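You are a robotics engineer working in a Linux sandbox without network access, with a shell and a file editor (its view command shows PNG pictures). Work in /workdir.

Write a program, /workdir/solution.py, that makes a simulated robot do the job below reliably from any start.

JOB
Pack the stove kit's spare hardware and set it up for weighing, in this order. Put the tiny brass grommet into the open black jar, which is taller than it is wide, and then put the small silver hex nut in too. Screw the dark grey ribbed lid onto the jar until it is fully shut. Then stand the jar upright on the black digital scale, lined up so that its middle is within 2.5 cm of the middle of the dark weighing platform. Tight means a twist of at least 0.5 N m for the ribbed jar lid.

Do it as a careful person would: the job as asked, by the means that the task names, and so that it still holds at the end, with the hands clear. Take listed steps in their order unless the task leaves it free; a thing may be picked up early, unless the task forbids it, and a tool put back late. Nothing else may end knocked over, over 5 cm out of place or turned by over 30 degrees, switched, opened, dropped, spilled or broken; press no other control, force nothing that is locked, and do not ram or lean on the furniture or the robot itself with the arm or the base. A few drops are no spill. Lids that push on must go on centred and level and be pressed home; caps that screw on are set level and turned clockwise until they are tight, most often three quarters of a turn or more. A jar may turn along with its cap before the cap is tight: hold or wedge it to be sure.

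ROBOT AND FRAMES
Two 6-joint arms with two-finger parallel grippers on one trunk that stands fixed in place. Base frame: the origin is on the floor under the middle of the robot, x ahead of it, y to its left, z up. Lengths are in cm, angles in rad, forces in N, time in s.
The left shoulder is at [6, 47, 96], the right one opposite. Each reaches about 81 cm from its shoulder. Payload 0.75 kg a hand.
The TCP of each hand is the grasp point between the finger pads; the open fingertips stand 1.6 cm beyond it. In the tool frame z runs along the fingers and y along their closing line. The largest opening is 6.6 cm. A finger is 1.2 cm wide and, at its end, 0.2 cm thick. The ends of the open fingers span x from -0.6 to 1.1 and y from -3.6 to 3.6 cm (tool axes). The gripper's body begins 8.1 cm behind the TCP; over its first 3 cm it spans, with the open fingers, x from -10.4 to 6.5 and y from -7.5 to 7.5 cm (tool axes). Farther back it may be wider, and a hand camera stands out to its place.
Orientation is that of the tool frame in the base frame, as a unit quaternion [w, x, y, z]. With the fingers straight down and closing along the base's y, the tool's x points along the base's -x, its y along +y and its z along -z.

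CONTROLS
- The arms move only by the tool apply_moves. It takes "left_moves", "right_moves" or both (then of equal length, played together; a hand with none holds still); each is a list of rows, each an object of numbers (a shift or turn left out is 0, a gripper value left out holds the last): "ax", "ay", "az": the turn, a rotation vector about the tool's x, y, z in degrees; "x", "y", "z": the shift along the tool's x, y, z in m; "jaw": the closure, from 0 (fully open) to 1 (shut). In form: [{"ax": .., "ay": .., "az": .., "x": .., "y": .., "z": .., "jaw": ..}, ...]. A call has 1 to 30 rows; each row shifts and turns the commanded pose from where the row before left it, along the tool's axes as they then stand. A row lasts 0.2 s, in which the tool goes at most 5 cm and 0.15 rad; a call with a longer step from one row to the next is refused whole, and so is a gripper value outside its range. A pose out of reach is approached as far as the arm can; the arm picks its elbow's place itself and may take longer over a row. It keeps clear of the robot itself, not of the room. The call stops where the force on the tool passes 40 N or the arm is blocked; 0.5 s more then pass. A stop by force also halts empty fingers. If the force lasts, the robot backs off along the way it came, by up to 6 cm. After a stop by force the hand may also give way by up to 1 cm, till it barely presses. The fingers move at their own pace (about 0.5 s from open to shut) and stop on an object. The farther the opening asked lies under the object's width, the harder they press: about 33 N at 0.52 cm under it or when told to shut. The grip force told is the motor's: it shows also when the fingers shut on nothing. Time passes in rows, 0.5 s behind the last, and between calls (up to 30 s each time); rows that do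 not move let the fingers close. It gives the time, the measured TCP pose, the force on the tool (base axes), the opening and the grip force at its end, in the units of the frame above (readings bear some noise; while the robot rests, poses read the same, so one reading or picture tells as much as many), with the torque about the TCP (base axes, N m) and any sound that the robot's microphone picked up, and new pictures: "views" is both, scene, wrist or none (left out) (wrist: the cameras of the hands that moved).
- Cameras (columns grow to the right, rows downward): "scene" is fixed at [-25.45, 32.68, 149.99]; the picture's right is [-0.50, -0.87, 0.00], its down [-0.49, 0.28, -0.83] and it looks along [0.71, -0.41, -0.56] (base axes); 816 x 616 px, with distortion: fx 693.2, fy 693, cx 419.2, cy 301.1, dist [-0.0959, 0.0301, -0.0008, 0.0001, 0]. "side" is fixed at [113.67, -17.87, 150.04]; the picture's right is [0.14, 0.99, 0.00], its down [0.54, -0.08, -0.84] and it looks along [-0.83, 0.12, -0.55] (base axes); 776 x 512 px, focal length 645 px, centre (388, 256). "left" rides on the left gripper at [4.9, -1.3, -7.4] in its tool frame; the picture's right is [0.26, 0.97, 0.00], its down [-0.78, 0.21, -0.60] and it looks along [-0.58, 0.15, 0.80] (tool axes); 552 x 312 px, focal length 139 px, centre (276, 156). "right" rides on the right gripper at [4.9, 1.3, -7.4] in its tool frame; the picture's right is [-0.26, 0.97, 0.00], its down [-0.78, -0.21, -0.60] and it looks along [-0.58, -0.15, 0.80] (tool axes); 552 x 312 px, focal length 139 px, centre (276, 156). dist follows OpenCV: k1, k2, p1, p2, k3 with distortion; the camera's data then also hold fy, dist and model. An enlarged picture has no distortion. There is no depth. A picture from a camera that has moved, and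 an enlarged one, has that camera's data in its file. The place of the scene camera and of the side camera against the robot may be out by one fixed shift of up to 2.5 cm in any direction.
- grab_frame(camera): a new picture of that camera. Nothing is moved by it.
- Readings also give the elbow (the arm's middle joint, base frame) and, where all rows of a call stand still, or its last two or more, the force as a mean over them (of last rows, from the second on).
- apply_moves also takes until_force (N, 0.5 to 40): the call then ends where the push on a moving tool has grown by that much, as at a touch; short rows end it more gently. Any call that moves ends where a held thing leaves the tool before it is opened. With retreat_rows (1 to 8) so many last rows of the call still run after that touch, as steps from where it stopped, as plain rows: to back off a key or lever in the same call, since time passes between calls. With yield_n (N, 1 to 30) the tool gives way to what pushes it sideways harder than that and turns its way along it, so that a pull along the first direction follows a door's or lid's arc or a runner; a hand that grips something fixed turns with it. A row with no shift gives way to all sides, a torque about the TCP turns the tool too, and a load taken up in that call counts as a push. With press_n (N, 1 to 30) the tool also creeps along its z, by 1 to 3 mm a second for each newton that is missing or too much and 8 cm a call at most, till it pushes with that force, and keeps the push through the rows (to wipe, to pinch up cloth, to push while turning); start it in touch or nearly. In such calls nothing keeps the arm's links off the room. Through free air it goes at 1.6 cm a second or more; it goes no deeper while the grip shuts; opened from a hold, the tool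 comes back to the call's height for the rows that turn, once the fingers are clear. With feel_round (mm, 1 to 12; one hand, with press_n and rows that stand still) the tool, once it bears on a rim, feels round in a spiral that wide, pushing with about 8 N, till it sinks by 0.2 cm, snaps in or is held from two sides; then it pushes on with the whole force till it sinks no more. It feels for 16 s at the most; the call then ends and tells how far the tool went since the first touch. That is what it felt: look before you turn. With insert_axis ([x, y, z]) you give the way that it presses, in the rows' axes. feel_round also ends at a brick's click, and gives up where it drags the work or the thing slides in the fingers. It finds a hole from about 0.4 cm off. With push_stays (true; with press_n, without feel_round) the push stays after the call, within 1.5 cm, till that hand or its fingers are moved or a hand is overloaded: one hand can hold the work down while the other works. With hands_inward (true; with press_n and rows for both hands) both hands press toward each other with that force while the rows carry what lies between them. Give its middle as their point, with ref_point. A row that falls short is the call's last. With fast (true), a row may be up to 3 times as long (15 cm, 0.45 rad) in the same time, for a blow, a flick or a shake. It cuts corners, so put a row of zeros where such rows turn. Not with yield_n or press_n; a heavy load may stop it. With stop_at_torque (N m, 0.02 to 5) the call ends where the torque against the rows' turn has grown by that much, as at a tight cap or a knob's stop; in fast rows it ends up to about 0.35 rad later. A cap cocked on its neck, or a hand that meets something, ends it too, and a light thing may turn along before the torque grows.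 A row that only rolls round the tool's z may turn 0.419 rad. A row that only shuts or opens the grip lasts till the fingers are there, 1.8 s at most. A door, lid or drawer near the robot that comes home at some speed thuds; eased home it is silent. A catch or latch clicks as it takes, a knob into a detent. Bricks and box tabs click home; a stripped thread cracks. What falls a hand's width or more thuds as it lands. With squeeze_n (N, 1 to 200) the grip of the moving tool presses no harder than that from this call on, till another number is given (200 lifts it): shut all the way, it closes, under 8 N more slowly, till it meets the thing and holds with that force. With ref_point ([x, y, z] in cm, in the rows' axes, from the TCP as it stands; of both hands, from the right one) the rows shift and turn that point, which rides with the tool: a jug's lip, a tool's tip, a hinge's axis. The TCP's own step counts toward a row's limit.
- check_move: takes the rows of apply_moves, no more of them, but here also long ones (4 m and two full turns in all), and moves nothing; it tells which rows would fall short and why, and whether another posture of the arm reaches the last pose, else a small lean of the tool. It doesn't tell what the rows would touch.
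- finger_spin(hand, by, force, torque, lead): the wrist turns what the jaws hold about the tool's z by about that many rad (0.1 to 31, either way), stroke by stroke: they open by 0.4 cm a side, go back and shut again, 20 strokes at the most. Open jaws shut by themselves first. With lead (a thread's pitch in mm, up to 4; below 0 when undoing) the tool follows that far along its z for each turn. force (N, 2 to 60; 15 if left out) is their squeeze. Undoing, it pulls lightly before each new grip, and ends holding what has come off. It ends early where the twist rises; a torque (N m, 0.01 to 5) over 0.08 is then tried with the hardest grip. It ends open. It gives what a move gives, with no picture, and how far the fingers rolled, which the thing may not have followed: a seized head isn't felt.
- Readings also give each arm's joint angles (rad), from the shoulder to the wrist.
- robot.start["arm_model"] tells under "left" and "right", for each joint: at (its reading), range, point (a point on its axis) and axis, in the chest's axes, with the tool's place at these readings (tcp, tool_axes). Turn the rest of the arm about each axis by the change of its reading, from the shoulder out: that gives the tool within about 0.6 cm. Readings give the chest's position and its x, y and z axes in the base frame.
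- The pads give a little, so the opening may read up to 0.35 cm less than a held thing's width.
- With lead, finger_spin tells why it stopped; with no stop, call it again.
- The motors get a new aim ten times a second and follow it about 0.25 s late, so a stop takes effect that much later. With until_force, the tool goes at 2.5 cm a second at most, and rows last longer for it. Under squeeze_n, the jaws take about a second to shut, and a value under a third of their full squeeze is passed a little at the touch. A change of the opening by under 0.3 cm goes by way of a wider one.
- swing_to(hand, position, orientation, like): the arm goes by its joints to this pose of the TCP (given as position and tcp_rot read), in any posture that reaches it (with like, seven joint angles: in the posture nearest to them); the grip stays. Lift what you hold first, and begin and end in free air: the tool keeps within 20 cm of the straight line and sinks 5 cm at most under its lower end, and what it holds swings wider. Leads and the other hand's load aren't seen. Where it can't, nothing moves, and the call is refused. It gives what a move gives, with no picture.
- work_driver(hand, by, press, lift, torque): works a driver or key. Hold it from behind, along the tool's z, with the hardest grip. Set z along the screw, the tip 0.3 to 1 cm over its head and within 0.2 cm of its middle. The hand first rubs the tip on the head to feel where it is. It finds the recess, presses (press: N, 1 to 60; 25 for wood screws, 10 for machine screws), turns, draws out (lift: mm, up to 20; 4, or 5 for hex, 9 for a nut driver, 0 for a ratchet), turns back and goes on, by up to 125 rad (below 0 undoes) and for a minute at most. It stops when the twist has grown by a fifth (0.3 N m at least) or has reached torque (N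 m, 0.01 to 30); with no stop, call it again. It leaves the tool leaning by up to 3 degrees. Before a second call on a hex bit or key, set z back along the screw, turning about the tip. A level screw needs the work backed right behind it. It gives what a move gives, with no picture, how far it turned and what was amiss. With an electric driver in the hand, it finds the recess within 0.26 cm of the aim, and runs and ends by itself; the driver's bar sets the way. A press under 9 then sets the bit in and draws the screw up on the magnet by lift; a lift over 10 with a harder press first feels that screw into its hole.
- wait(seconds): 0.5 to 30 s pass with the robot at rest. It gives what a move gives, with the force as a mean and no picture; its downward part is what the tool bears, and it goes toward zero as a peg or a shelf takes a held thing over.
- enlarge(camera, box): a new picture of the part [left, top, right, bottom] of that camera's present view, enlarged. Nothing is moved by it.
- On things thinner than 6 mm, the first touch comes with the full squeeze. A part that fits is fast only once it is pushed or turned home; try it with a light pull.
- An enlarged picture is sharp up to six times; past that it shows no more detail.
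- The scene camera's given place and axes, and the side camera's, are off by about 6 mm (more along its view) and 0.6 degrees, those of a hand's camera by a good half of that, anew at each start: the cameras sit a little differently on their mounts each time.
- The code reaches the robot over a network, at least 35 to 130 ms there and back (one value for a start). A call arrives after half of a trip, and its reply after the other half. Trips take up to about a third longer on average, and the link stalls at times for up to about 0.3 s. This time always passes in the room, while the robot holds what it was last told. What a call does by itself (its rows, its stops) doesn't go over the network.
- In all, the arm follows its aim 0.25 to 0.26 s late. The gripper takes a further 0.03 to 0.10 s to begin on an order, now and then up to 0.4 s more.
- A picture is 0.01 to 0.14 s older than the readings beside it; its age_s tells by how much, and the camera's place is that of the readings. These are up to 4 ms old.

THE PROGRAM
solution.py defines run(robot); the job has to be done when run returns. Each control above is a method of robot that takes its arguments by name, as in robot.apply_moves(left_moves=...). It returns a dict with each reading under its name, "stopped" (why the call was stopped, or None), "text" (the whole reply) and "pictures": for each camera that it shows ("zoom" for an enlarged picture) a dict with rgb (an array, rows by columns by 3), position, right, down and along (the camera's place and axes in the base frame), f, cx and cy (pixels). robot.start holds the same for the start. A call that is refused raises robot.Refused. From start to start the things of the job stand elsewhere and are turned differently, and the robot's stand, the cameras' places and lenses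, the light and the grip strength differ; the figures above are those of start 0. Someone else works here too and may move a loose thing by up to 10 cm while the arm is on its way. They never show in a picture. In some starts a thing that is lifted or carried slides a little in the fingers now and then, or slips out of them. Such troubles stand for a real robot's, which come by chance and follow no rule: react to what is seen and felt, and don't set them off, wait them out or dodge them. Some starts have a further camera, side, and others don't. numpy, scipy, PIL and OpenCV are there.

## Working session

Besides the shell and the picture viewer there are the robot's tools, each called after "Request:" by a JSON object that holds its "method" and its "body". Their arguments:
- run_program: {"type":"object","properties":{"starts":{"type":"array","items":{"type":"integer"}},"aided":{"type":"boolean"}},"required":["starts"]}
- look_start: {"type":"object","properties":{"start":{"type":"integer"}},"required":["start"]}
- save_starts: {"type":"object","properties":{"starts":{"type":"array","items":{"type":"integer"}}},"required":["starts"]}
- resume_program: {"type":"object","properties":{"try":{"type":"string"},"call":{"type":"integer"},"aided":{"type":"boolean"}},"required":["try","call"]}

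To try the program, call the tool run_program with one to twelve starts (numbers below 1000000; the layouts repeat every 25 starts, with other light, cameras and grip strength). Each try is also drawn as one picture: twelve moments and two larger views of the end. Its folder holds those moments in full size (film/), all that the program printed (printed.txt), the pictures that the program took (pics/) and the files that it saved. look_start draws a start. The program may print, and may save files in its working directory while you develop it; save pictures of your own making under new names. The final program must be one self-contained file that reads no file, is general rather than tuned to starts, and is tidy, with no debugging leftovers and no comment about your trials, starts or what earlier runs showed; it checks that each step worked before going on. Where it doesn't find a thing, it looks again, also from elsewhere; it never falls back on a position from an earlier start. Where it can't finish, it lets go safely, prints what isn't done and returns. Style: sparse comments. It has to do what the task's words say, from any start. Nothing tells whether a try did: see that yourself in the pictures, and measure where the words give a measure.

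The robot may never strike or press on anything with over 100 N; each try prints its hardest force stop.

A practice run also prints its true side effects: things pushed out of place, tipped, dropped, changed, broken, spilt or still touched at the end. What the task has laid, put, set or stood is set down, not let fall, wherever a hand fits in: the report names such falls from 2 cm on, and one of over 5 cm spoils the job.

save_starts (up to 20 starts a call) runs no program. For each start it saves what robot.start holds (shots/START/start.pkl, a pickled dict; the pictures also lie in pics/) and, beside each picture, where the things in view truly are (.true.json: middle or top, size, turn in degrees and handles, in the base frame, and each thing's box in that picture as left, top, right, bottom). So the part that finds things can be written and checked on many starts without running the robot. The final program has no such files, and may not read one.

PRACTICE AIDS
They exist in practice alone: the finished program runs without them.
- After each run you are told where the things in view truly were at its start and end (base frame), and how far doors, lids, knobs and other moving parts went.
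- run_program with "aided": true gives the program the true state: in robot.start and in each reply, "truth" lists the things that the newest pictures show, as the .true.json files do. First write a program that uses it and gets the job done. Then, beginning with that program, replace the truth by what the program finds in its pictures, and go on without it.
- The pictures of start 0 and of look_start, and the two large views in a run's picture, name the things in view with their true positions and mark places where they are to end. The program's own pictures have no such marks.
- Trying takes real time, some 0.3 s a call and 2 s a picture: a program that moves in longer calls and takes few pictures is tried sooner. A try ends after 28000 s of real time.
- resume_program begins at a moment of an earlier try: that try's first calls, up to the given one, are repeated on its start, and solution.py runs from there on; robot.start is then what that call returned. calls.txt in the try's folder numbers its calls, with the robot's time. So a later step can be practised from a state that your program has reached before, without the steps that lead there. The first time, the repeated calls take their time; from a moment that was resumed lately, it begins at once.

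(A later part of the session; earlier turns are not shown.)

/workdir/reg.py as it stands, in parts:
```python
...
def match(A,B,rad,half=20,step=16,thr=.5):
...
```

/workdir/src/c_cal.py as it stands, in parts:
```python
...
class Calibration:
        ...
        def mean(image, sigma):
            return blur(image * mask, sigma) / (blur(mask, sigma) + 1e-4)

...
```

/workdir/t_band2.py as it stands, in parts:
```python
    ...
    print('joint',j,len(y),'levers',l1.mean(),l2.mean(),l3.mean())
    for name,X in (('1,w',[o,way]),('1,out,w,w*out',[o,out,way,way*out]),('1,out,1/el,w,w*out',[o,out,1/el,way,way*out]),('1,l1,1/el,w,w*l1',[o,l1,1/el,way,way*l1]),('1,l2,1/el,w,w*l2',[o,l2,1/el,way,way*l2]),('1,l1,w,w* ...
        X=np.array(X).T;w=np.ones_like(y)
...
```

View /workdir/v/a.png

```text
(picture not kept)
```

```bash
cd /workdir && OMP_NUM_THREADS=1 python3 t_play.py '018*' && sed -i "s#runs/01\[67\]\*/play#runs/018*/play#" t_band2.py && sed -i "s/('1,l3,w,w|l3|'/('1,l1,w,w*l1',[o,l1,way,way*l1]),('1,l2,w*l2',[o,l2,way*l2]),('1,l3,w,w|l3|'/" t_band2.py && python3 t_band2.py 2>/dev/null | grep -v "1,out,1/el\|l3" ; cat > t_miss.py <<'E'
import glob,re,sys,numpy as np
for pat in sys.argv[1:]:
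    M=[];n=0
    for d in glob.glob('runs/'+pat):
        ctx=''
        for l in open(d+'/out.txt'):
            if l.startswith('# >>'): ctx=l.split()[2]
            m=re.match(r'#   miss \[(.*)\]',l)
            if m and ctx not in('lower','take','turn_lid'): M.append([float(v) for v in m.group(1).split()])
    M=np.array(M);print(pat,len(M),'z rms %.2f max %.2f  xy rms %.2f max %.2f'%(np.sqrt((M[:,2]**2).mean()),abs(M[:,2]).max(),np.sqrt((M[:,:2]**2).sum(1).mean()),np.hypot(*M[:,:2].T).max()))
E
python3 t_miss.py '017*' '018*' '017_start8' '018_start8'
```

```text
[154, 141, 269, 192]
joint 0 75 levers -1.621995322732046 -1.1260052600816057 -0.15019021391408258
  1,w                  [-0.73 -2.08] sd 2.6 mad 2.3  by arm: mid 1.7 half 0.3
  1,out,w,w*out        [ 2.44 -0.07 -3.64  0.03] sd 2.5 mad 2.3  by arm: mid 1.7 half 0.2
  1,l1,1/el,w,w*l1     [ 2.27  1.1  -1.41 -3.15 -0.49] sd 2.5 mad 2.3  by arm: mid 1.7 half 0.4
  1,l2,1/el,w,w*l2     [ 3.48  1.65 -2.91 -1.16  1.15] sd 2.5 mad 2.4  by arm: mid 1.8 half 0.2
  1,l1,w,w*l1          [ 2.2   1.75 -3.37 -0.7 ] sd 2.5 mad 2.4  by arm: mid 1.6 half 0.4
  1,l2,w*l2            [2.69 3.05 1.85] sd 2.6 mad 2.4  by arm: mid 1.6 half 0.2
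joint 1 140 levers -1.6327163507144624 -1.1241864608166021 -0.1691911833196011
  1,w                  [ 22.2  -19.19] sd 6.6 mad 5.0  by arm: mid 2.5 half 0.8
  1,out,w,w*out        [-3.3   0.58 -9.64 -0.22] sd 4.5 mad 4.1  by arm: mid 2.5 half 0.5
  1,l1,1/el,w,w*l1     [ -2.93 -12.52   6.35  -8.26   7.04] sd 4.1 mad 3.4  by arm: mid 2.4 half 0.4
  1,l2,1/el,w,w*l2     [ -0.51 -12.31  11.69 -16.48   2.69] sd 5.4 mad 4.1  by arm: mid 2.2 half 0.7
  1,l1,w,w*l1          [ -2.41 -15.05  -9.09   6.56] sd 4.3 mad 3.6  by arm: mid 2.4 half 0.8
  1,l2,w*l2            [  1.51 -18.04  16.56] sd 6.4 mad 4.6  by arm: mid 3.3 half 0.7
joint 2 193 levers -1.6218495531145978 -1.1075501287839669 -0.14575407688495284
  1,w                  [ 5.21 -7.17] sd 7.6 mad 6.1  by arm: mid 3.6 half 0.7
  1,out,w,w*out        [  5.16   0.   -12.15   0.12] sd 7.4 mad 6.2  by arm: mid 3.8 half 0.5
  1,l1,1/el,w,w*l1     [ 11.88   6.26   4.16 -11.44  -2.91] sd 7.3 mad 6.4  by arm: mid 3.6 half 0.5
  1,l2,1/el,w,w*l2     [ 31.91  23.98  -1.68 -14.49  -7.29] sd 6.9 mad 6.0  by arm: mid 3.4 half 0.5
  1,l1,w,w*l1          [11.41  4.04 -9.4  -1.43] sd 7.3 mad 6.5  by arm: mid 3.8 half 0.5
  1,l2,w*l2            [23.06 16.52  6.23] sd 7.0 mad 6.0  by arm: mid 3.5 half 0.8
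joint 3 16 levers -1.4095773791671928 -1.0581065347427798 -0.07994693478180032
  1,w                  [-0.2 -0.2] sd 2.8 mad 2.5  by arm: mid nan half nan
  1,out,w,w*out        [ 0.8  -0.03 -2.23  0.05] sd 2.7 mad 2.4  by arm: mid nan half nan
  1,l1,1/el,w,w*l1     [ 0.72  3.86  6.03 -2.63 -1.7 ] sd 2.2 mad 2.5  by arm: mid nan half nan
  1,l2,1/el,w,w*l2     [ 15.13  15.48   0.74 -13.23 -12.79] sd 1.7 mad 2.2  by arm: mid nan half nan
  1,l1,w,w*l1          [ 2.17  1.82 -3.16 -2.22] sd 2.4 mad 2.5  by arm: mid nan half nan
  1,l2,w*l2            [16.84 16.35 -0.36] sd 2.1 mad 0.8  by arm: mid nan half nan
joint 4 181 levers -1.620472268337124 -1.111987950909791 -0.1525826086034147
  1,w                  [ 3.49 -3.06] sd 6.3 mad 5.8  by arm: mid 3.5 half 0.2
  1,out,w,w*out        [  4.91  -0.03 -13.04   0.23] sd 6.0 mad 5.7  by arm: mid 3.3 half 0.5
  1,l1,1/el,w,w*l1     [ -7.51 -10.45  -7.24  -4.11  -0.77] sd 5.5 mad 5.7  by arm: mid 2.9 half 0.2
  1,l2,1/el,w,w*l2     [-30.99 -30.5    1.87  -5.39  -1.5 ] sd 4.7 mad 4.1  by arm: mid 1.6 half 0.4
  1,l1,w,w*l1          [-8.48 -7.66 -4.73 -0.93] sd 5.7 mad 5.8  by arm: mid 3.1 half 0.3
  1,l2,w*l2            [-28.78 -29.8    3.27] sd 4.8 mad 3.8  by arm: mid 1.5 half 0.6
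joint 5 31 levers -1.470230466611443 -1.0589835877070086 -0.07680578472487812
  1,w                  [-0.14 -2.5 ] sd 5.6 mad 6.2  by arm: mid nan half nan
  1,out,w,w*out        [ 6.16 -0.16  1.79 -0.12] sd 5.5 mad 4.8  by arm: mid nan half nan
  1,l1,1/el,w,w*l1     [ -3.08 -13.27 -24.08  13.52  10.39] sd 5.2 mad 5.5  by arm: mid nan half nan
  1,l2,1/el,w,w*l2     [-20.19 -30.21 -16.64 -13.02  -9.41] sd 4.5 mad 4.9  by arm: mid nan half nan
  1,l1,w,w*l1          [0.07 0.53 3.81 4.44] sd 5.7 mad 4.9  by arm: mid nan half nan
  1,l2,w*l2            [-22.8  -21.6    2.46] sd 5.1 mad 6.1  by arm: mid nan half nan
017* 545 z rms 0.39 max 1.82  xy rms 0.18 max 1.12
018* 303 z rms 0.22 max 0.62  xy rms 0.14 max 0.44
017_start8 73 z rms 0.60 max 1.82  xy rms 0.21 max 0.77
018_start8 75 z rms 0.26 max 0.62  xy rms 0.16 max 0.44
```

```bash
cd /workdir && ls && wc -l src/*.py && cat src/a_base.py src/b_arm.py
```

```text
__pycache__
an1.py
an2.py
an3.py
an4.py
an5.py
dev.py
ed.py
kin.py
mont.py
off.py
pic.py
pics
reg.py
rep.py
runs
seg.py
shots
solution.py
src
src_old
start0
t1.py
t10.py
t11.py
t12.py
t13.py
t14.py
t15.py
t16.py
t17.py
t18.py
t19.py
t2.py
t20.py
t3.py
t4.py
t5.py
t6.py
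t7.py
t8.py
t9.py
t_band.py
t_band2.py
t_clear.py
t_fk.py
t_hold.py
t_in.py
t_l2.py
t_lid.py
t_meas.py
t_miss.py
t_p2.py
t_play.py
tab.py
tab2.py
tab3.py
v
   69 src/a_base.py
  224 src/b_arm.py
  255 src/c_cal.py
  157 src/d_see.py
  322 src/e_job.py
  309 src/f_run.py
 1336 total
"""Packs a grommet and a nut into a jar, screws the lid on and stands the jar on the scale.

Lengths are in cm and angles in rad. The arms are first calibrated on the grain of the bench,
so that every later pose is a true one rather than one read from the motors.
"""
from collections import namedtuple

import cv2
import numpy as np
from scipy.optimize import least_squares
from scipy.spatial.transform import Rotation

BENCH_GUESS = 86.0
UP = np.array([0.0, 0.0, 1.0])
DOWN = np.diag([-1.0, 1.0, -1.0])
REAL_JOINTS = [0, 1, 3, 4, 5, 6]
OPEN = 6.6
TIP = np.array([0.3, 0.0, 1.6])
MAP_CORNER, MAP_CELL, MAP_SIZE = np.array([14.0, -52.0]), 0.2, (360, 540)
FURTHEST = 68.0


class Trouble(Exception):
    """A step did not work."""


class Lost(Trouble):
    """A thing is nowhere to be seen."""


def rot(vector):
    return cv2.Rodrigues(np.array(vector, float))[0]


def rotvec(matrix):
    sine = np.array([matrix[2, 1] - matrix[1, 2], matrix[0, 2] - matrix[2, 0], matrix[1, 0] - matrix[0, 1]]) / 2
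    size = np.linalg.norm(sine)
    return sine * (np.arctan2(size, (np.trace(matrix) - 1) / 2) / size if size > 1e-9 else 1)


def squared_up(matrix):
    u, _, vt = np.linalg.svd(matrix)
    return u @ vt


def wrap(angle):
    return (angle + np.pi) % (2 * np.pi) - np.pi


def heading(angle):
    return np.array([np.cos(angle), np.sin(angle), 0.0])


def gap(a, b):
    return float(np.hypot(a[0] - b[0], a[1] - b[1]))


def facing(yaw, tilt=0.0, toward=None):
    """Fingers down, the camera looking along yaw, then swung up by tilt toward a heading."""
    return rot(np.cross(heading(yaw if toward is None else toward), UP) * tilt) @ rot(UP * yaw) @ DOWN


def swing_and_yaw(R):
    axis = np.cross(-UP, R[:, 2])
    swing = axis * np.arctan2(np.linalg.norm(axis), -R[2, 2]) / max(np.linalg.norm(axis), 1e-9)
    level = rot(-swing) @ R @ DOWN
    return swing, np.arctan2(level[1, 0], level[0, 0])


class Link:
    """The robot and its newest readings."""

    def __init__(self, robot):
        self.robot = robot
        self.readings = robot.start

    def call(self, control, **arguments):
        try:
            reply = getattr(self.robot, control)(**arguments)
        except self.robot.Refused as refusal:
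            raise Trouble(f"{control} was refused: {refusal}") from None
        if "left_position" in reply:
            self.readings = reply
        return reply


class Arm:
    """One arm: its kinematics, their calibration, and moves that allow for the play in its joints."""

    # Spread of: six joint zeros, sag of shoulder, elbow and wrist, camera shift, camera turn.
    SPREAD = np.array([0.025, 0.01, 0.01, 0.06, 0.04, 0.05] + [0.008] * 3 + [0.03] * 3 + [0.005] * 3)
    SAGGING = [1, 2, 4]
    DOUBT = np.diag([0.005, 0.002]) ** 2

    def __init__(self, link, name):
        self.link, self.name = link, name
        start = link.readings
        model = start["arm_model"][name]
        chest = np.array(start["chest position"], float)
        self.zero, self.limits, self.axes, self.points = (
            np.array(model[key], float)[REAL_JOINTS] for key in ("at", "range", "axis", "point"))
        self.axes /= np.linalg.norm(self.axes, axis=1, keepdims=True)
        self.points += chest
        self.tool = np.array(model["tcp"]) + chest, squared_up(np.array(model["tool_axes"]).T)
        self.shoulder = self.points[1]
        self.side = np.sign(self.shoulder[1])
        self.hand_length = np.linalg.norm(self.tool[0] - self.points[4])
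        self.fix, self.expected = np.zeros((2, len(self.SPREAD)))
        self.mount = self.load = None
        self.width = OPEN
        self.sent = self.chain(self.joints)[:2]
        self.aim, self.way = self.joints, np.zeros(6)
        self.learnt = np.zeros((6, 2))
        self.doubt = np.array([self.DOUBT] * 6)

    def read(self, what):
        return np.array(self.link.readings[f"{self.name}_{what}"], float)

    @property
    def joints(self):
        return self.read("joint angles")[REAL_JOINTS]

    @property
    def opening(self):
        return float(self.read("gripper_width"))

    @property
    def holding(self):
        return self.load is not None and self.opening > self.load.thing.grip.width[0] / 2

    @property
    def pose(self):
        return self.true(self.joints)[:2]

    @property
    def goal(self):
        return self.true(self.aim)[:2]

    def chain(self, q):
        R, shift, axes, points = np.eye(3), np.zeros(3), [], []
        for axis, point, angle in zip(self.axes, self.points, q - self.zero):
            axes.append(R @ axis)
            points.append(R @ point + shift)
            turn = rot(axis * angle)
            shift, R = shift + R @ (point - turn @ point), R @ turn
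        p, axes = R @ self.tool[0] + shift, np.array(axes)
        return p, R @ self.tool[1], np.vstack([np.cross(axes, p - np.array(points)).T, axes.T])

    def levers(self, q):
        return self.chain(q)[2][2, self.SAGGING] / 30

    def true(self, q):
        bent = q + self.fix[:6]
        bent[self.SAGGING] += self.fix[6:9] * self.levers(q)
        return self.chain(bent)

    def solve(self, p, R, q):
        weight = np.array([1, 1, 1, 20, 20, 20])
        for _ in range(60):
            at, axes, J = self.true(q)
            error = np.r_[p - at, rotvec(R @ axes.T)] * weight
            if np.abs(error).max() < 0.003:
                break
            J = J * weight[:, None]
            step = np.linalg.solve(J.T @ J + 0.3 * np.eye(6), J.T @ error)
            q = q + step * min(1, 0.3 / np.abs(step).max())
        if np.abs(error).max() > 0.15 or (q < self.limits[:, 0] + 0.03).any() or (q > self.limits[:, 1] - 0.03).any():
            raise Trouble(f"the {self.name} arm can't reach {np.round(p, 1)}")
        return q

    def bearing(self, p):
        return np.arctan2(p[1] - self.shoulder[1], p[0] - self.shoulder[0])

    def distance(self, p):
        return gap(self.shoulder, p)

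    def stretch(self, p, R):
        return np.linalg.norm(p - self.hand_length * R[:, 2] - self.shoulder)

    def play(self, q, way):
        """How far the motors' aim has to lead joints that move this way."""
        upper, lower, _ = -self.levers(q)
        middle = np.array([0, 0.017 - 0.021 * upper, -0.005 * lower, 0, 0, 0]) + self.learnt[:, 0]
        half = np.array([0.002, 0.009 + 0.0063 * upper, 0.0065 * lower, 0.002, 0.003, 0.002]) + self.learnt[:, 1]
        return middle + way * np.maximum(half, 0.001)

    def learn(self):
        """Refines the play for the present posture by how far the joints have missed their aim."""
        miss = np.clip(self.aim - self.joints, -0.015, 0.015)
        for j in np.flatnonzero(self.way):
            self.doubt[j] += 0.1 * self.DOUBT
            h = np.array([1, self.way[j]])
            gain = self.doubt[j] @ h / (h @ self.doubt[j] @ h + 0.002 ** 2)
            self.learnt[j] += gain * miss[j]
            self.doubt[j] -= np.outer(gain, h @ self.doubt[j])

    def forget(self, travel):
        kept = np.exp(-travel / 0.7)
        self.learnt *= kept
        self.doubt = self.DOUBT + kept ** 2 * (self.doubt - self.DOUBT)

    def rows_to(self, p, R):
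        start, axes = self.sent
        turn = rotvec(axes.T @ R)
        count = int(max(np.linalg.norm(p - start) / 4.8, np.linalg.norm(turn) / 0.145)) + 1
        self.sent = p, R
        shifts = [(axes @ rot(turn * i / count)).T @ (p - start) / count / 100 for i in range(count)]
        return [dict(zip(("x", "y", "z", "ax", "ay", "az"), map(float, np.r_[shift, np.degrees(turn) / count])))
                for shift in shifts]

    def send(self, rows, **options):
        for i in range(0, len(rows), 30):
            reply = self.link.call("apply_moves", **{self.name + "_moves": rows[i:i + 30]}, **options)
            if reply["stopped"] or any("out of reach" in key for key in reply):
                self.resume()
                raise Trouble(f"the {self.name} arm was stopped ({reply['stopped'] or 'out of reach'})")

    def aim_at(self, q):
        """Sets the motors' aim outright; tells whether the joints got there."""
        p, R, _ = self.chain(q + self.play(q, 0))
        x, y, z, w = Rotation.from_matrix(R).as_quat()
        reply = self.link.call("swing_to", hand=self.name, position=p.tolist(), orientation=[w, x, y, z],
                               like=np.insert(q, 2, 0).tolist())
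        self.sent, self.aim, self.way = (p, R), q, np.zeros(6)
        return not reply["stopped"] and np.abs(self.joints - q).max() < 0.3

    def resume(self):
        """Takes the present posture as the aim, after something else has set the motors' aim."""
        self.aim, self.sent = self.joints, self.chain(self.joints)[:2]
        self.aim_at(self.aim)

    def route(self, goals, pace):
        """Postures along straight lines, with a pause at each goal; the wrist never rolls past its stop."""
        q, postures = self.aim, []
        a, A = self.goal
        for b, B in goals:
            (swing_a, yaw_a), (swing_b, yaw_b) = swing_and_yaw(A), swing_and_yaw(B)
            yaw_a, yaw_b = (self.bearing(p) + wrap(yaw - self.bearing(p)) for p, yaw in ((a, yaw_a), (b, yaw_b)))
            turn = np.hypot(np.linalg.norm(swing_b - swing_a), yaw_b - yaw_a)
            count = int(max(np.linalg.norm(b - a) / pace, turn / 0.12)) + 1
            for t in np.arange(1, count + 1) / count:
                R = rot(swing_a + t * (swing_b - swing_a)) @ facing(yaw_a + t * (yaw_b - yaw_a))
                q = self.solve(a + t * (b - a), R, q)
                postures.append(q)
            postures += [q, q]
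            a, A = b, B
        return postures

    def relax(self):
        """Rows that take the lead off the joints, lest they creep on."""
        return self.rows_to(*self.chain(self.aim + self.play(self.aim, 0))[:2])

    def move(self, *goals, pace=3.5, free=True):
        rows, self.way = [], np.zeros(6)
        for q in self.route(goals, pace):
            step, self.aim = q - self.aim, q
            self.way = np.where(np.abs(step) > 0.0007, np.sign(step), self.way)
            self.forget(np.abs(step[:5]).max())
            rows += self.rows_to(*self.chain(q + self.play(q, self.way))[:2])
        self.send(rows + self.relax())
        if free:
            self.learn()

    def swing(self, q):
        """Goes to a posture by the joints."""
        self.forget(np.inf)
        if not self.aim_at(q):
            self.resume()
            raise Trouble(f"the {self.name} arm didn't get to its posture")

    def miss(self):
        (p, R), (goal, axes) = self.pose, self.goal
        return goal - p, np.linalg.norm(rotvec(axes @ R.T))

    def settle(self, within=0.15, tries=6):
        """Nudges the joints that friction has left off their aim."""
        for _ in range(tries):
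            shift, turn = self.miss()
            if np.hypot(*shift[:2]) < within and abs(shift[2]) < within + 0.1 and turn < 0.005 + 0.06 * within:
                return
            off = self.aim - self.joints
            effect = np.abs(off) * np.array([45, 25, 35, 20, 20, 6])
            self.way = np.where(effect > min(0.5 * within, 0.6 * effect.max()), np.sign(off), 0)
            lead = self.rows_to(*self.chain(self.aim + self.play(self.aim, self.way))[:2])
            self.send(lead + [{}, {}] + self.relax())
            self.learn()

    def jaws(self, width, squeeze=200):
        self.width = width
        self.send([{"jaw": float(np.clip(1 - width / OPEN, 0, 1))}, {}], squeeze_n=squeeze)
        return self.opening
```

```bash
cd /workdir && cat src/c_cal.py src/d_see.py
```

```text
def blur(image, sigma):
    return cv2.GaussianBlur(image, (0, 0), sigma)


def ramp(value, low, high):
    return np.clip((value - low) / (high - low), 0, 1)


def finger_pieces(opening):
    """Convex pieces of the two fingers in the tool frame, from the tips back."""
    sections = [(1.6, -0.16, 0.84, 0, 0.16), (-0.4, -0.83, 1.25, 0.18, 1.03), (-3.1, -1.75, 1.8, 0.42, 2.2),
                (-3.9, -2.2, 2.6, 0.4, 2.2), (-4.9, -2.7, 3.0, 0.4, 2.2), (-7.2, -3, 2.4, 0.2, 2.6)]
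    return [np.array([(x, side * (opening / 2 + y), s[0]) for s in pair for x in s[1:3] for y in s[3:]])
            for pair in zip(sections, sections[1:]) for side in (1, -1)]


class Shot:
    """A picture of a hand's camera, with the camera's calibrated place."""

    def __init__(self, arm, picture):
        self.arm, self.joints, self.opening = arm, arm.joints, arm.opening
        f, cx, cy = picture["f"], picture["cx"], picture["cy"]
        self.K = np.array([[f, 0, cx - 0.5], [0, picture.get("fy", f), cy - 0.5], [0, 0, 1]])
        self.rgb = np.ascontiguousarray(picture["rgb"])
        if "dist" in picture:
            self.rgb = cv2.undistort(self.rgb, self.K, np.array(picture["dist"], float))
        if arm.mount is None:
            p, R, _ = arm.chain(self.joints)
            axes = squared_up(np.array([picture["right"], picture["down"], picture["along"]], float).T)
            arm.mount = R.T @ (np.array(picture["position"]) - p), R.T @ axes
        self.slack = np.zeros(6)
        self.place()

    def place(self):
        p, R, self.J = self.arm.true(self.joints)
        self.tool = p + self.slack[:3], rot(self.slack[3:]) @ R
        turn = rot(self.arm.fix[12:])
        self.p = self.carried(TIP + self.arm.fix[9:12] + turn @ (self.arm.mount[0] - TIP))
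        self.R = self.tool[1] @ turn @ self.arm.mount[1]

    def carried(self, points):
        return self.tool[0] + points @ self.tool[1].T

    def sensitivity(self):
        """The camera's shift and turn by the arm's calibration values and by the shot's own slack."""
        from_tool, from_tips = np.eye(6), np.eye(6)
        from_tool[:3, 3:] = np.cross(np.eye(3), self.p - self.tool[0]).T
        from_tips[:3, 3:] = np.cross(np.eye(3), self.p - self.carried(TIP)).T
        by_joint = from_tool @ self.J
        by_sag = by_joint[:, Arm.SAGGING] * self.arm.levers(self.joints)
        return np.hstack([by_joint, by_sag, from_tips @ np.kron(np.eye(2), self.tool[1])]), from_tool

    def pixels(self, points):
        v = (np.asarray(points) - self.p) @ self.R @ self.K.T
        return v[..., :2] / np.maximum(v[..., 2:], 0.2)

    def outline(self, cloud):
        return cv2.convexHull(self.pixels(cloud).astype(np.float32))[:, 0]

    def cover(self, clouds, margin=0):
        """The pixels that these convex bodies cover."""
        mask = np.zeros(self.rgb.shape[:2], np.uint8)
        for cloud in clouds:
            cv2.fillConvexPoly(mask, np.round(self.outline(cloud)).astype(np.int32), 1)
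        return cv2.dilate(mask, np.ones((2 * margin + 1,) * 2)) > 0

    def fingers(self):
        return self.cover([self.carried(piece) for piece in finger_pieces(self.opening)], int(self.K[0, 0] / 100) + 2)

    def tints(self):
        """Lightness, redness and yellowness of each pixel against the wood, as log ratios."""
        r, g, b = np.log(blur(self.rgb.astype(np.float32), 0.5) + 6).transpose(2, 0, 1)
        tints = [(r + g + b) / 3, r - g, g - b]
        wood = (tints[0] > 3.9) & (tints[1] > 0.12) & (tints[1] < 0.6) & (abs(tints[2] - 0.1) < 0.25)
        usual = [np.median(t[wood]) for t in tints] if wood.mean() > 0.02 else [4.85, 0.28, 0.1]
        return [t - u for t, u in zip(tints, usual)]

    def flat(self, image, corner, size, cell, z):
        """The image laid onto the level plane at z (rows along x), and its pixels per cm there."""
        H = self.K @ self.R.T @ np.array([[0, cell, corner[0] - self.p[0]], [cell, 0, corner[1] - self.p[1]],
                                          [0, 0, z - self.p[2]]])
        laid = cv2.warpPerspective(image, H, size[::-1], flags=cv2.INTER_LINEAR | cv2.WARP_INVERSE_MAP)
        i, j = np.ogrid[:size[0], :size[1]]
        depth = H[2, 0] * j + H[2, 1] * i + H[2, 2]
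        detail = np.sqrt(abs(np.linalg.det(H)) / np.maximum(depth, 1) ** 3) / cell * (depth > 1)
        laid[depth <= 1] = 0
        return laid, detail

    def edges(self, cloud, image, hidden, reach):
        """Near the outline of a convex body: where the image rises outward, the normals, and how steeply."""
        hull = self.outline(cloud)
        sides = np.roll(hull, -1, 0) - hull
        lengths = np.linalg.norm(sides, axis=1)
        along = np.linspace(0, lengths.sum(), 150, endpoint=False)
        index = np.searchsorted(np.cumsum(lengths), along, "right")
        tangents = sides[index] / lengths[index, None]
        points = hull[index] + tangents * (along - (np.cumsum(lengths) - lengths)[index])[:, None]
        normals = tangents[:, ::-1] * [1, -1]
        offsets = np.arange(-reach - 1, reach + 1.1, 0.25)
        grid = (points[:, None] + offsets[:, None] * normals[:, None]).astype(np.float32)
        profile = cv2.remap(image, grid, None, cv2.INTER_CUBIC)
        seen = cv2.remap(hidden.astype(np.uint8), grid, None, cv2.INTER_NEAREST, borderValue=1).max(1) == 0
        rise = profile[:, 8:] - profile[:, :-8]
        return (points + offsets[4:-4][rise.argmax(1), None] * normals)[seen], normals[seen], rise.max(1)[seen]

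    def trace(self, bodies, mix, spread, reach, hidden):
        """Fits the values of bodies(values), convex clouds, to the edges in a mix of the colours.

        Gives the values and the share of the outlines that lies on edges.
        """
        image = blur(self.rgb.astype(np.float32) @ np.float32(mix), 0.7)
        values, spread = np.zeros(len(spread)), np.array(spread, float)
        scale = self.K[0, 0] / ((bodies(values)[0].mean(0) - self.p) @ self.R[:, 2])

        def misses(values):
            return np.concatenate([(normals * points).sum(1) - (normals @ self.pixels(cloud).T).max(1)
                                   for cloud, (points, normals, _) in zip(bodies(values), lines)])

        for part in (1, 0.7, 0.4, 0.2, 0):
            lines = [self.edges(cloud, image, hidden, max(2.0, part * reach * scale)) for cloud in bodies(values)]
            weights = ramp(np.concatenate([line[2] for line in lines]), 3, 12)
            if weights.sum() < 15:
                return values, 0.0
            tolerance = max(0.5, 0.1 * part * reach * scale)
            values = least_squares(lambda v: np.r_[weights * np.arcsinh(misses(v) / tolerance), 2 * v / spread], values,
                                   loss="soft_l1", x_scale=spread, max_nfev=15).x
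        on_edge = abs(misses(values)) < max(1.0, 0.07 * scale)
        return values, float((weights * on_edge).sum() / max(len(weights), 60))


class Calibration:
    """Fits both arms' errors and the bench's height so that the grain lines up in all shots."""

    CORNER, CELL, SIZE = np.array([14.0, -55.0]), 0.125, (400, 960)
    SLACK = np.array([0.04] * 3 + [0.0015] * 3)

    def __init__(self, arms):
        self.arms, self.shots, self.z = arms, [], BENCH_GUESS

    @staticmethod
    def fingertips(shots):
        """Finds how a camera sits against its fingertips, from shots of them on different grounds."""
        shot, arm = shots[0], shots[0].arm
        shot.rgb = np.max([s.rgb for s in shots], 0).clip(0, 140)
        pieces = finger_pieces(shot.opening)
        for reach in (0.7, 0.2):
            shot.place()
            shift, share = shot.trace(lambda v: [shot.carried(piece - v) for piece in pieces[:2]], (1, 0, 0), [0.4] * 3,
                                      reach, shot.cover([shot.carried(piece) for piece in pieces[2:]]))
            arm.fix[9:12] += shift
        arm.expected[9:12] = arm.fix[9:12]
        return share > 0.6

    def grain(self, shot):
        laid, detail = shot.flat(blur(shot.rgb.astype(np.float32) + 2, 0.5), self.CORNER, self.SIZE, self.CELL, self.z)
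        laid = np.maximum(laid, 1)
        light, soft = np.log(laid.sum(2)), np.log(blur(laid, 1))
        red, warm = soft[..., 0] - soft[..., 1], soft[..., 0] - soft[..., 2]
        usable = (detail > 2.2) & (light > 4.3)
        wood = usable & (red > 0.15) & (red < 0.7)
        if wood.sum() > 200:
            off = [a - np.median(a[wood]) for a in (red, warm, light)]
            wood = usable & (abs(off[0]) < 0.16) & (abs(off[1]) < 0.22) & (abs(off[2] + 0.1) < 0.6)
        mask = cv2.erode(wood.astype(np.uint8), np.ones((7, 7))).astype(np.float32)

        def mean(image, sigma):
            return blur(image * mask, sigma) / (blur(mask, sigma) + 1e-4)

        band = mean(light, 1) - mean(light, 4)
        return (np.clip(band / np.sqrt(mean(band * band, 6) + 1e-5), -2.5, 2.5) * mask).astype(np.float32), mask

    def matches(self, first, second, reach, half, step):
        """Patches of one grain map found in another: both places and a weight matrix for each."""
        (F, M), (G, N) = first, (np.pad(a, reach) for a in second)
        shared = cv2.blur(M * cv2.dilate(second[1], np.ones((reach, reach))), (2 * half, 2 * half))
        found = []
        for i, j in np.argwhere(shared[half:-half:step, half:-half:step] > 0.5) * step:
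            here, there = np.s_[i:i + 2 * half, j:j + 2 * half], np.s_[i:i + 2 * (half + reach), j:j + 2 * (half + reach)]
            f, g = F[here], G[there]
            cross, own, other = (cv2.matchTemplate(a, b, cv2.TM_CCORR)
                                 for a, b in ((g, f), (N[there], f * f), (g * g, M[here])))
            score = cross / np.sqrt((np.maximum(own, 0) + 20) * (np.maximum(other, 0) + 20))
            a, b = np.unravel_index(score.argmax(), score.shape)
            if score[a, b] < 0.45 or min(a, b) < 1 or max(a, b) >= 2 * reach:
                continue
            k = score[a - 1:a + 2, b - 1:b + 2].astype(float)
            twist = (k[2, 2] + k[0, 0] - k[0, 2] - k[2, 0]) / 4
            peak = -np.array([[k[2, 1] + k[0, 1] - 2 * k[1, 1], twist], [twist, k[1, 2] + k[1, 0] - 2 * k[1, 1]]])
            if np.linalg.eigvalsh(peak)[0] < 0.003:
                continue
            fine = np.linalg.solve(peak, [k[2, 1] - k[0, 1], k[1, 2] - k[1, 0]]) / 2
            if np.abs(fine).max() > 1:
                continue
            energy, index = f * f * N[there][a:a + 2 * half, b:b + 2 * half], np.arange(2 * half)
            middle = np.array([i, j]) + np.array([energy.sum(1) @ index, energy.sum(0) @ index]) / energy.sum()
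            spot = self.CORNER + middle * self.CELL
            weight = np.linalg.cholesky(peak * 20 / (1.1 - k[1, 1])).T / self.CELL
            found.append(np.r_[spot, self.z, spot + (np.array([a, b]) - reach + fine) * self.CELL, self.z, weight.ravel()])
        return np.array(found)

    def on_bench(self, shot, rays):
        d = rays @ shot.R.T
        v = d * (self.z - shot.p[2]) / d[:, 2:]
        by_shift = np.concatenate([np.broadcast_to(np.eye(2), (len(d), 2, 2)), -d[:, :2, None] / d[:, 2:, None]], 2)
        by_turn = by_shift @ np.stack([np.cross(axis, v) for axis in np.eye(3)], 2)
        return (shot.p + v)[:, :2], np.concatenate([by_shift, by_turn], 2)

    def adjust(self, ties, loose):
        count, own = len(self.shots), len(Arm.SPREAD)
        spread = np.r_[1.0, Arm.SPREAD, Arm.SPREAD, np.tile(self.SLACK, count)]
        expected = np.concatenate([[0], *(arm.expected for arm in self.arms), np.zeros(6 * count)])
        for tolerance in np.geomspace(loose, 1.5, 10):
            H, g, fits = np.zeros((6 * count, 6 * count)), np.zeros(6 * count), np.zeros(count)
            for i, j, rays_i, rays_j, weight, span in ties:
                (a, Ja), (b, Jb) = self.on_bench(self.shots[i], rays_i), self.on_bench(self.shots[j], rays_j)
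                height = self.shots[i].p[2] + self.shots[j].p[2] - 2 * self.z
                J = np.concatenate([Ja, -Jb], 2)
                J[:, :, [2, 8]] -= (a - b)[..., None] / height
                error, J = (weight @ (a - b)[..., None])[..., 0] * span / height, weight @ J * span / height
                size = (error ** 2).sum(1)
                trusted = (J * (0.3 / (1 + size / tolerance ** 2) ** 2)[:, None, None]).reshape(-1, 12)
                index = np.r_[6 * i:6 * i + 6, 6 * j:6 * j + 6]
                H[np.ix_(index, index)] += trusted.T @ J.reshape(-1, 12)
                g[index] += trusted.T @ error.ravel()
                fits[[i, j]] += (size < 2).sum()
            A = np.zeros((6 * count, len(spread)))
            A[2::6, 0] = -1
            for i, shot in enumerate(self.shots):
                at, slack = 1 + own * self.arms.index(shot.arm), 1 + 2 * own + 6 * i
                A[6 * i:6 * i + 6, at:at + own], A[6 * i:6 * i + 6, slack:slack + 6] = shot.sensitivity()
            x = np.concatenate([[self.z - BENCH_GUESS], *(arm.fix for arm in self.arms), *(s.slack for s in self.shots)])
            x -= np.linalg.solve(A.T @ H @ A + np.diag(spread ** -2), A.T @ g + (x - expected) / spread ** 2)
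            self.z = BENCH_GUESS + x[0]
            for arm, values in zip(self.arms, x[1:1 + 2 * own].reshape(2, own)):
                arm.fix = values
            for shot, values in zip(self.shots, x[1 + 2 * own:].reshape(count, 6)):
                shot.slack = values
                shot.place()
        return fits

    def fit(self):
        """Tells whether the shots of both arms agree well."""
        for reach, half, step, loose in ((32, 28, 36, 60), (10, 20, 28, 15), (4, 20, 20, 3)):
            grains, ties = [self.grain(shot) for shot in self.shots], []
            for i, a in enumerate(self.shots):
                for j, b in enumerate(self.shots[:i]):
                    found = self.matches(grains[i], grains[j], reach, half, step)
                    if len(found) >= 4:
                        ties.append((i, j, (found[:, :3] - a.p) @ a.R, (found[:, 3:6] - b.p) @ b.R,
                                     found[:, 6:].reshape(-1, 2, 2), a.p[2] + b.p[2] - 2 * self.z))
            fits = self.adjust(ties, loose)
        good = [shot.arm for shot, count in zip(self.shots, fits) if count > 100]
        return all(good.count(arm) >= 5 for arm in self.arms)




def rings(*levels):
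    angles = np.linspace(0, 2 * np.pi, 48, endpoint=False)
    return np.array([(radius * np.cos(a), radius * np.sin(a), z) for radius, z in levels for a in angles])


def wooden(light, red, yellow):
    return ramp(abs(red), 0.22, 0.12) * ramp(abs(yellow), 0.2, 0.1) * ramp(light, -1.2, -0.8)


def pale(light, red, yellow):
    return ramp(red, -0.12, -0.22) * ramp(light, 0.1, 0.3) * ramp(yellow, 0.2, 0.1)


def brassy(light, red, yellow):
    return ramp(yellow, 0.1, 0.3) * ramp(red, -0.3, -0.2)


def silvery(light, red, yellow):
    return ramp(red, -0.1, -0.2) * ramp(light, -0.2, 0.2) * ramp(yellow, 0.15, 0.05)


def grey(light, red, yellow):
    return ramp(red, -0.15, -0.25) * ramp(abs(light + 0.3), 0.8, 0.6)


def slate(light, red, yellow):
    return ramp(red, -0.12, -0.22) * ramp(light, 0.25, 0) * ramp(yellow, 0.15, 0.05)


def black(light, red, yellow):
    return ramp(light, -0.7, -1.1)


def map_place(index, z):
    return np.r_[MAP_CORNER + np.array(index) * MAP_CELL, z]


def map_offsets(reach):
    half = int(reach / MAP_CELL)
    return np.mgrid[-half:half + 1, -half:half + 1] * MAP_CELL


def mapped(shot, shades, hidden, z):
    """Maps of some shades and of what is seen at all, and the shot's pixels per cm."""
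    tints = shot.tints()
    image = np.dstack([shade(*tints) for shade in shades] + [np.ones_like(tints[0])]) * ~hidden[..., None]
    return shot.flat(image.astype(np.float32), MAP_CORNER, MAP_SIZE, MAP_CELL, z)


def averaged(maps, region):
    """Each shade's mean over a region round every place, and the share of the region that is seen."""
    *sums, seen = cv2.filter2D(maps, -1, region / region.sum()).transpose(2, 0, 1)
    return [total / np.maximum(seen, 0.05) for total in sums] + [seen]


class Thing:
    """A round thing that stands on the bench: its shape, its look, its grip and where it was last seen."""

    def __init__(self, name, profile, shade, mix, grip, traced=None):
        self.name, self.shade, self.mix, self.grip = name, shade, mix, grip
        self.cloud, self.traced = rings(*profile), rings(*(traced or profile))
        self.radius, self.height = np.max(profile, 0)
        self.least_score = 0.15 if shade is brassy else 0.35
        self.p = None

    def ground(self, *tints):
        return np.maximum(wooden(*tints), pale(*tints) * (self.shade is brassy))

    def evidence(self, shot, bench):
        """For each place on the bench: how much the shot looks like the thing there, and how well it is seen."""
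        hidden = shot.fingers()
        if self.shade is not black:
            across = int(shot.K[0, 0] / 14)
            hidden |= cv2.morphologyEx(np.uint8(shot.tints()[0] < -1.2), cv2.MORPH_OPEN, np.ones((across, across))) > 0
        distance = np.hypot(*map_offsets(self.radius + 1.3))
        disc, ring = distance < 0.85 * self.radius, abs(distance - self.radius - 0.8) < 0.35
        top, detail = mapped(shot, (self.shade, self.ground), hidden, bench + self.height)
        inside, _, seen = averaged(top, disc)
        around, ground, _ = averaged(top, ring)
        if self.shade is black:
            inside = np.minimum(inside, averaged(mapped(shot, [black], hidden, bench + self.height / 2)[0], disc)[0])
            around = around / 2
        usual = 0.4 if self.height > 2 * self.radius else 0.8 if self.radius > 1 else 0.95
        score = np.maximum(inside - around, 0) * ramp(ground, usual - 0.45, usual)
        return score, ramp(seen, 0.6, 0.9) * ramp(detail * min(self.radius, 1), 1.2, 5)

    def candidates(self, shots, bench):
        """The likeliest places, each with its score, best first."""
        scores, weights = np.array([self.evidence(shot, bench) for shot in shots]).transpose(1, 0, 2, 3)
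        fused, found = (scores * weights).sum(0) / (weights.sum(0) + 0.15), []
        fused[int((FURTHEST - MAP_CORNER[0]) / MAP_CELL):] = 0
        for _ in range(3):
            i, j = np.unravel_index(fused.argmax(), fused.shape)
            found.append((map_place((i, j), bench), float(fused[i, j])))
            cv2.circle(fused, (int(j), int(i)), int((self.radius + 1.5) / MAP_CELL), 0, -1)
        return found

    def measure(self, shot, p):
        """The place near p at which the outline fits best, and the share of it that lies on edges."""
        spread = [1, 1, 0.3 if self.radius > 2 else 0.01]
        shift, share = shot.trace(lambda v: [self.traced + p + v], self.mix, spread, 0.5, shot.fingers())
        return p + shift * [1, 1, 0], share


class Scale:
    """The scale: a slate-coloured plate with a pale display in front of its platform."""

    HEIGHT = 1.8

    def __init__(self):
        self.p, self.yaw = None, 0.0

    def find(self, shots, bench):
        """Finds the middle of the platform and the way from the display to it."""
        views = [mapped(shot, (slate, pale), shot.fingers(), bench + self.HEIGHT) for shot in shots]
        total = sum(maps * ramp(detail, 1, 6)[..., None] ** 2 for maps, detail in views)
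        maps = (total / np.maximum(total[..., 2:], 0.05)).astype(np.float32)
        x, y = map_offsets(15)

        def fit(yaw):
            along, across = x * np.cos(yaw) + y * np.sin(yaw), abs(y * np.cos(yaw) - x * np.sin(yaw))
            body = np.maximum(abs(along + 2.85) - 8.15, across - 5.75)
            display = np.maximum(abs(along + 7.95) - 1.2, across - 2.5)
            plate, _, seen = averaged(maps, (body < 0) & (display > 0.3))
            _, lit, shown = averaged(maps, display < 0)
            score = np.maximum(plate - averaged(maps, abs(body - 0.9) < 0.6)[0], 0) * ramp(seen, 0.2, 0.4)
            score *= (lit - averaged(maps, abs(display - 0.4) < 0.3)[1]) * ramp(shown, 0.5, 0.8)
            return score.max(), yaw, np.unravel_index(score.argmax(), score.shape)

        yaw = max(map(fit, np.arange(-np.pi, np.pi, 0.2)))[1]
        score, yaw, index = max(map(fit, yaw + np.linspace(-0.15, 0.15, 11)))
        if score > 0.25:
            self.p, self.yaw = map_place(index, bench + self.HEIGHT), yaw
        return score > 0.25

    def is_clear(self, shot, load):
        """Tells whether all that is seen of the platform, past a held load, is platform."""
        maps, _ = mapped(shot, (wooden, pale), shot.fingers() | shot.cover([load], 3), self.p[2])
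        wood, lit, seen = averaged(maps, np.hypot(*map_offsets(1)) < 0.9)
        offsets = (np.indices(MAP_SIZE).transpose(1, 2, 0) * MAP_CELL + MAP_CORNER - self.p[:2]) @ rot(UP * self.yaw)[:2, :2]
        platform = (abs(offsets).max(2) < 4.2) & (seen > 0.6)
        return platform.sum() > 100 and (wood + lit)[platform].max() < 0.6


# The fingertips' height over a thing's foot, their opening before the grip, the squeeze and the held width.
Grip = namedtuple("Grip", "height opening squeeze width")


def the_things():
    wide = (5.1, 5.9)
    return (Thing("grommet", [(0.67, 0), (0.65, 0.3), (0.4, 0.7)], brassy, (0, -0.8, 1.3), Grip(-0.05, 3.2, 15, (0.95, 1.5))),
            Thing("nut", [(0.9, 0), (0.9, 0.8)], silvery, (0, 0, -1), Grip(-0.05, 3.2, 200, (1.3, 2.0)), [(0.85, 0.8)]),
            Thing("lid", [(2.8, 0), (2.8, 1.7)], grey, (1, 0, -0.4), Grip(0.6, OPEN, 200, wide)),
            Thing("jar", [(2.8, 0.2), (2.78, 5.6), (2.49, 7.6)], black, (1, 0, 0), Grip(4, OPEN, 200, wide)),
            Thing("closed jar", [(2.8, 0), (2.8, 8)], grey, (1, 0, -0.4), Grip(4, OPEN, 200, wide)))
```

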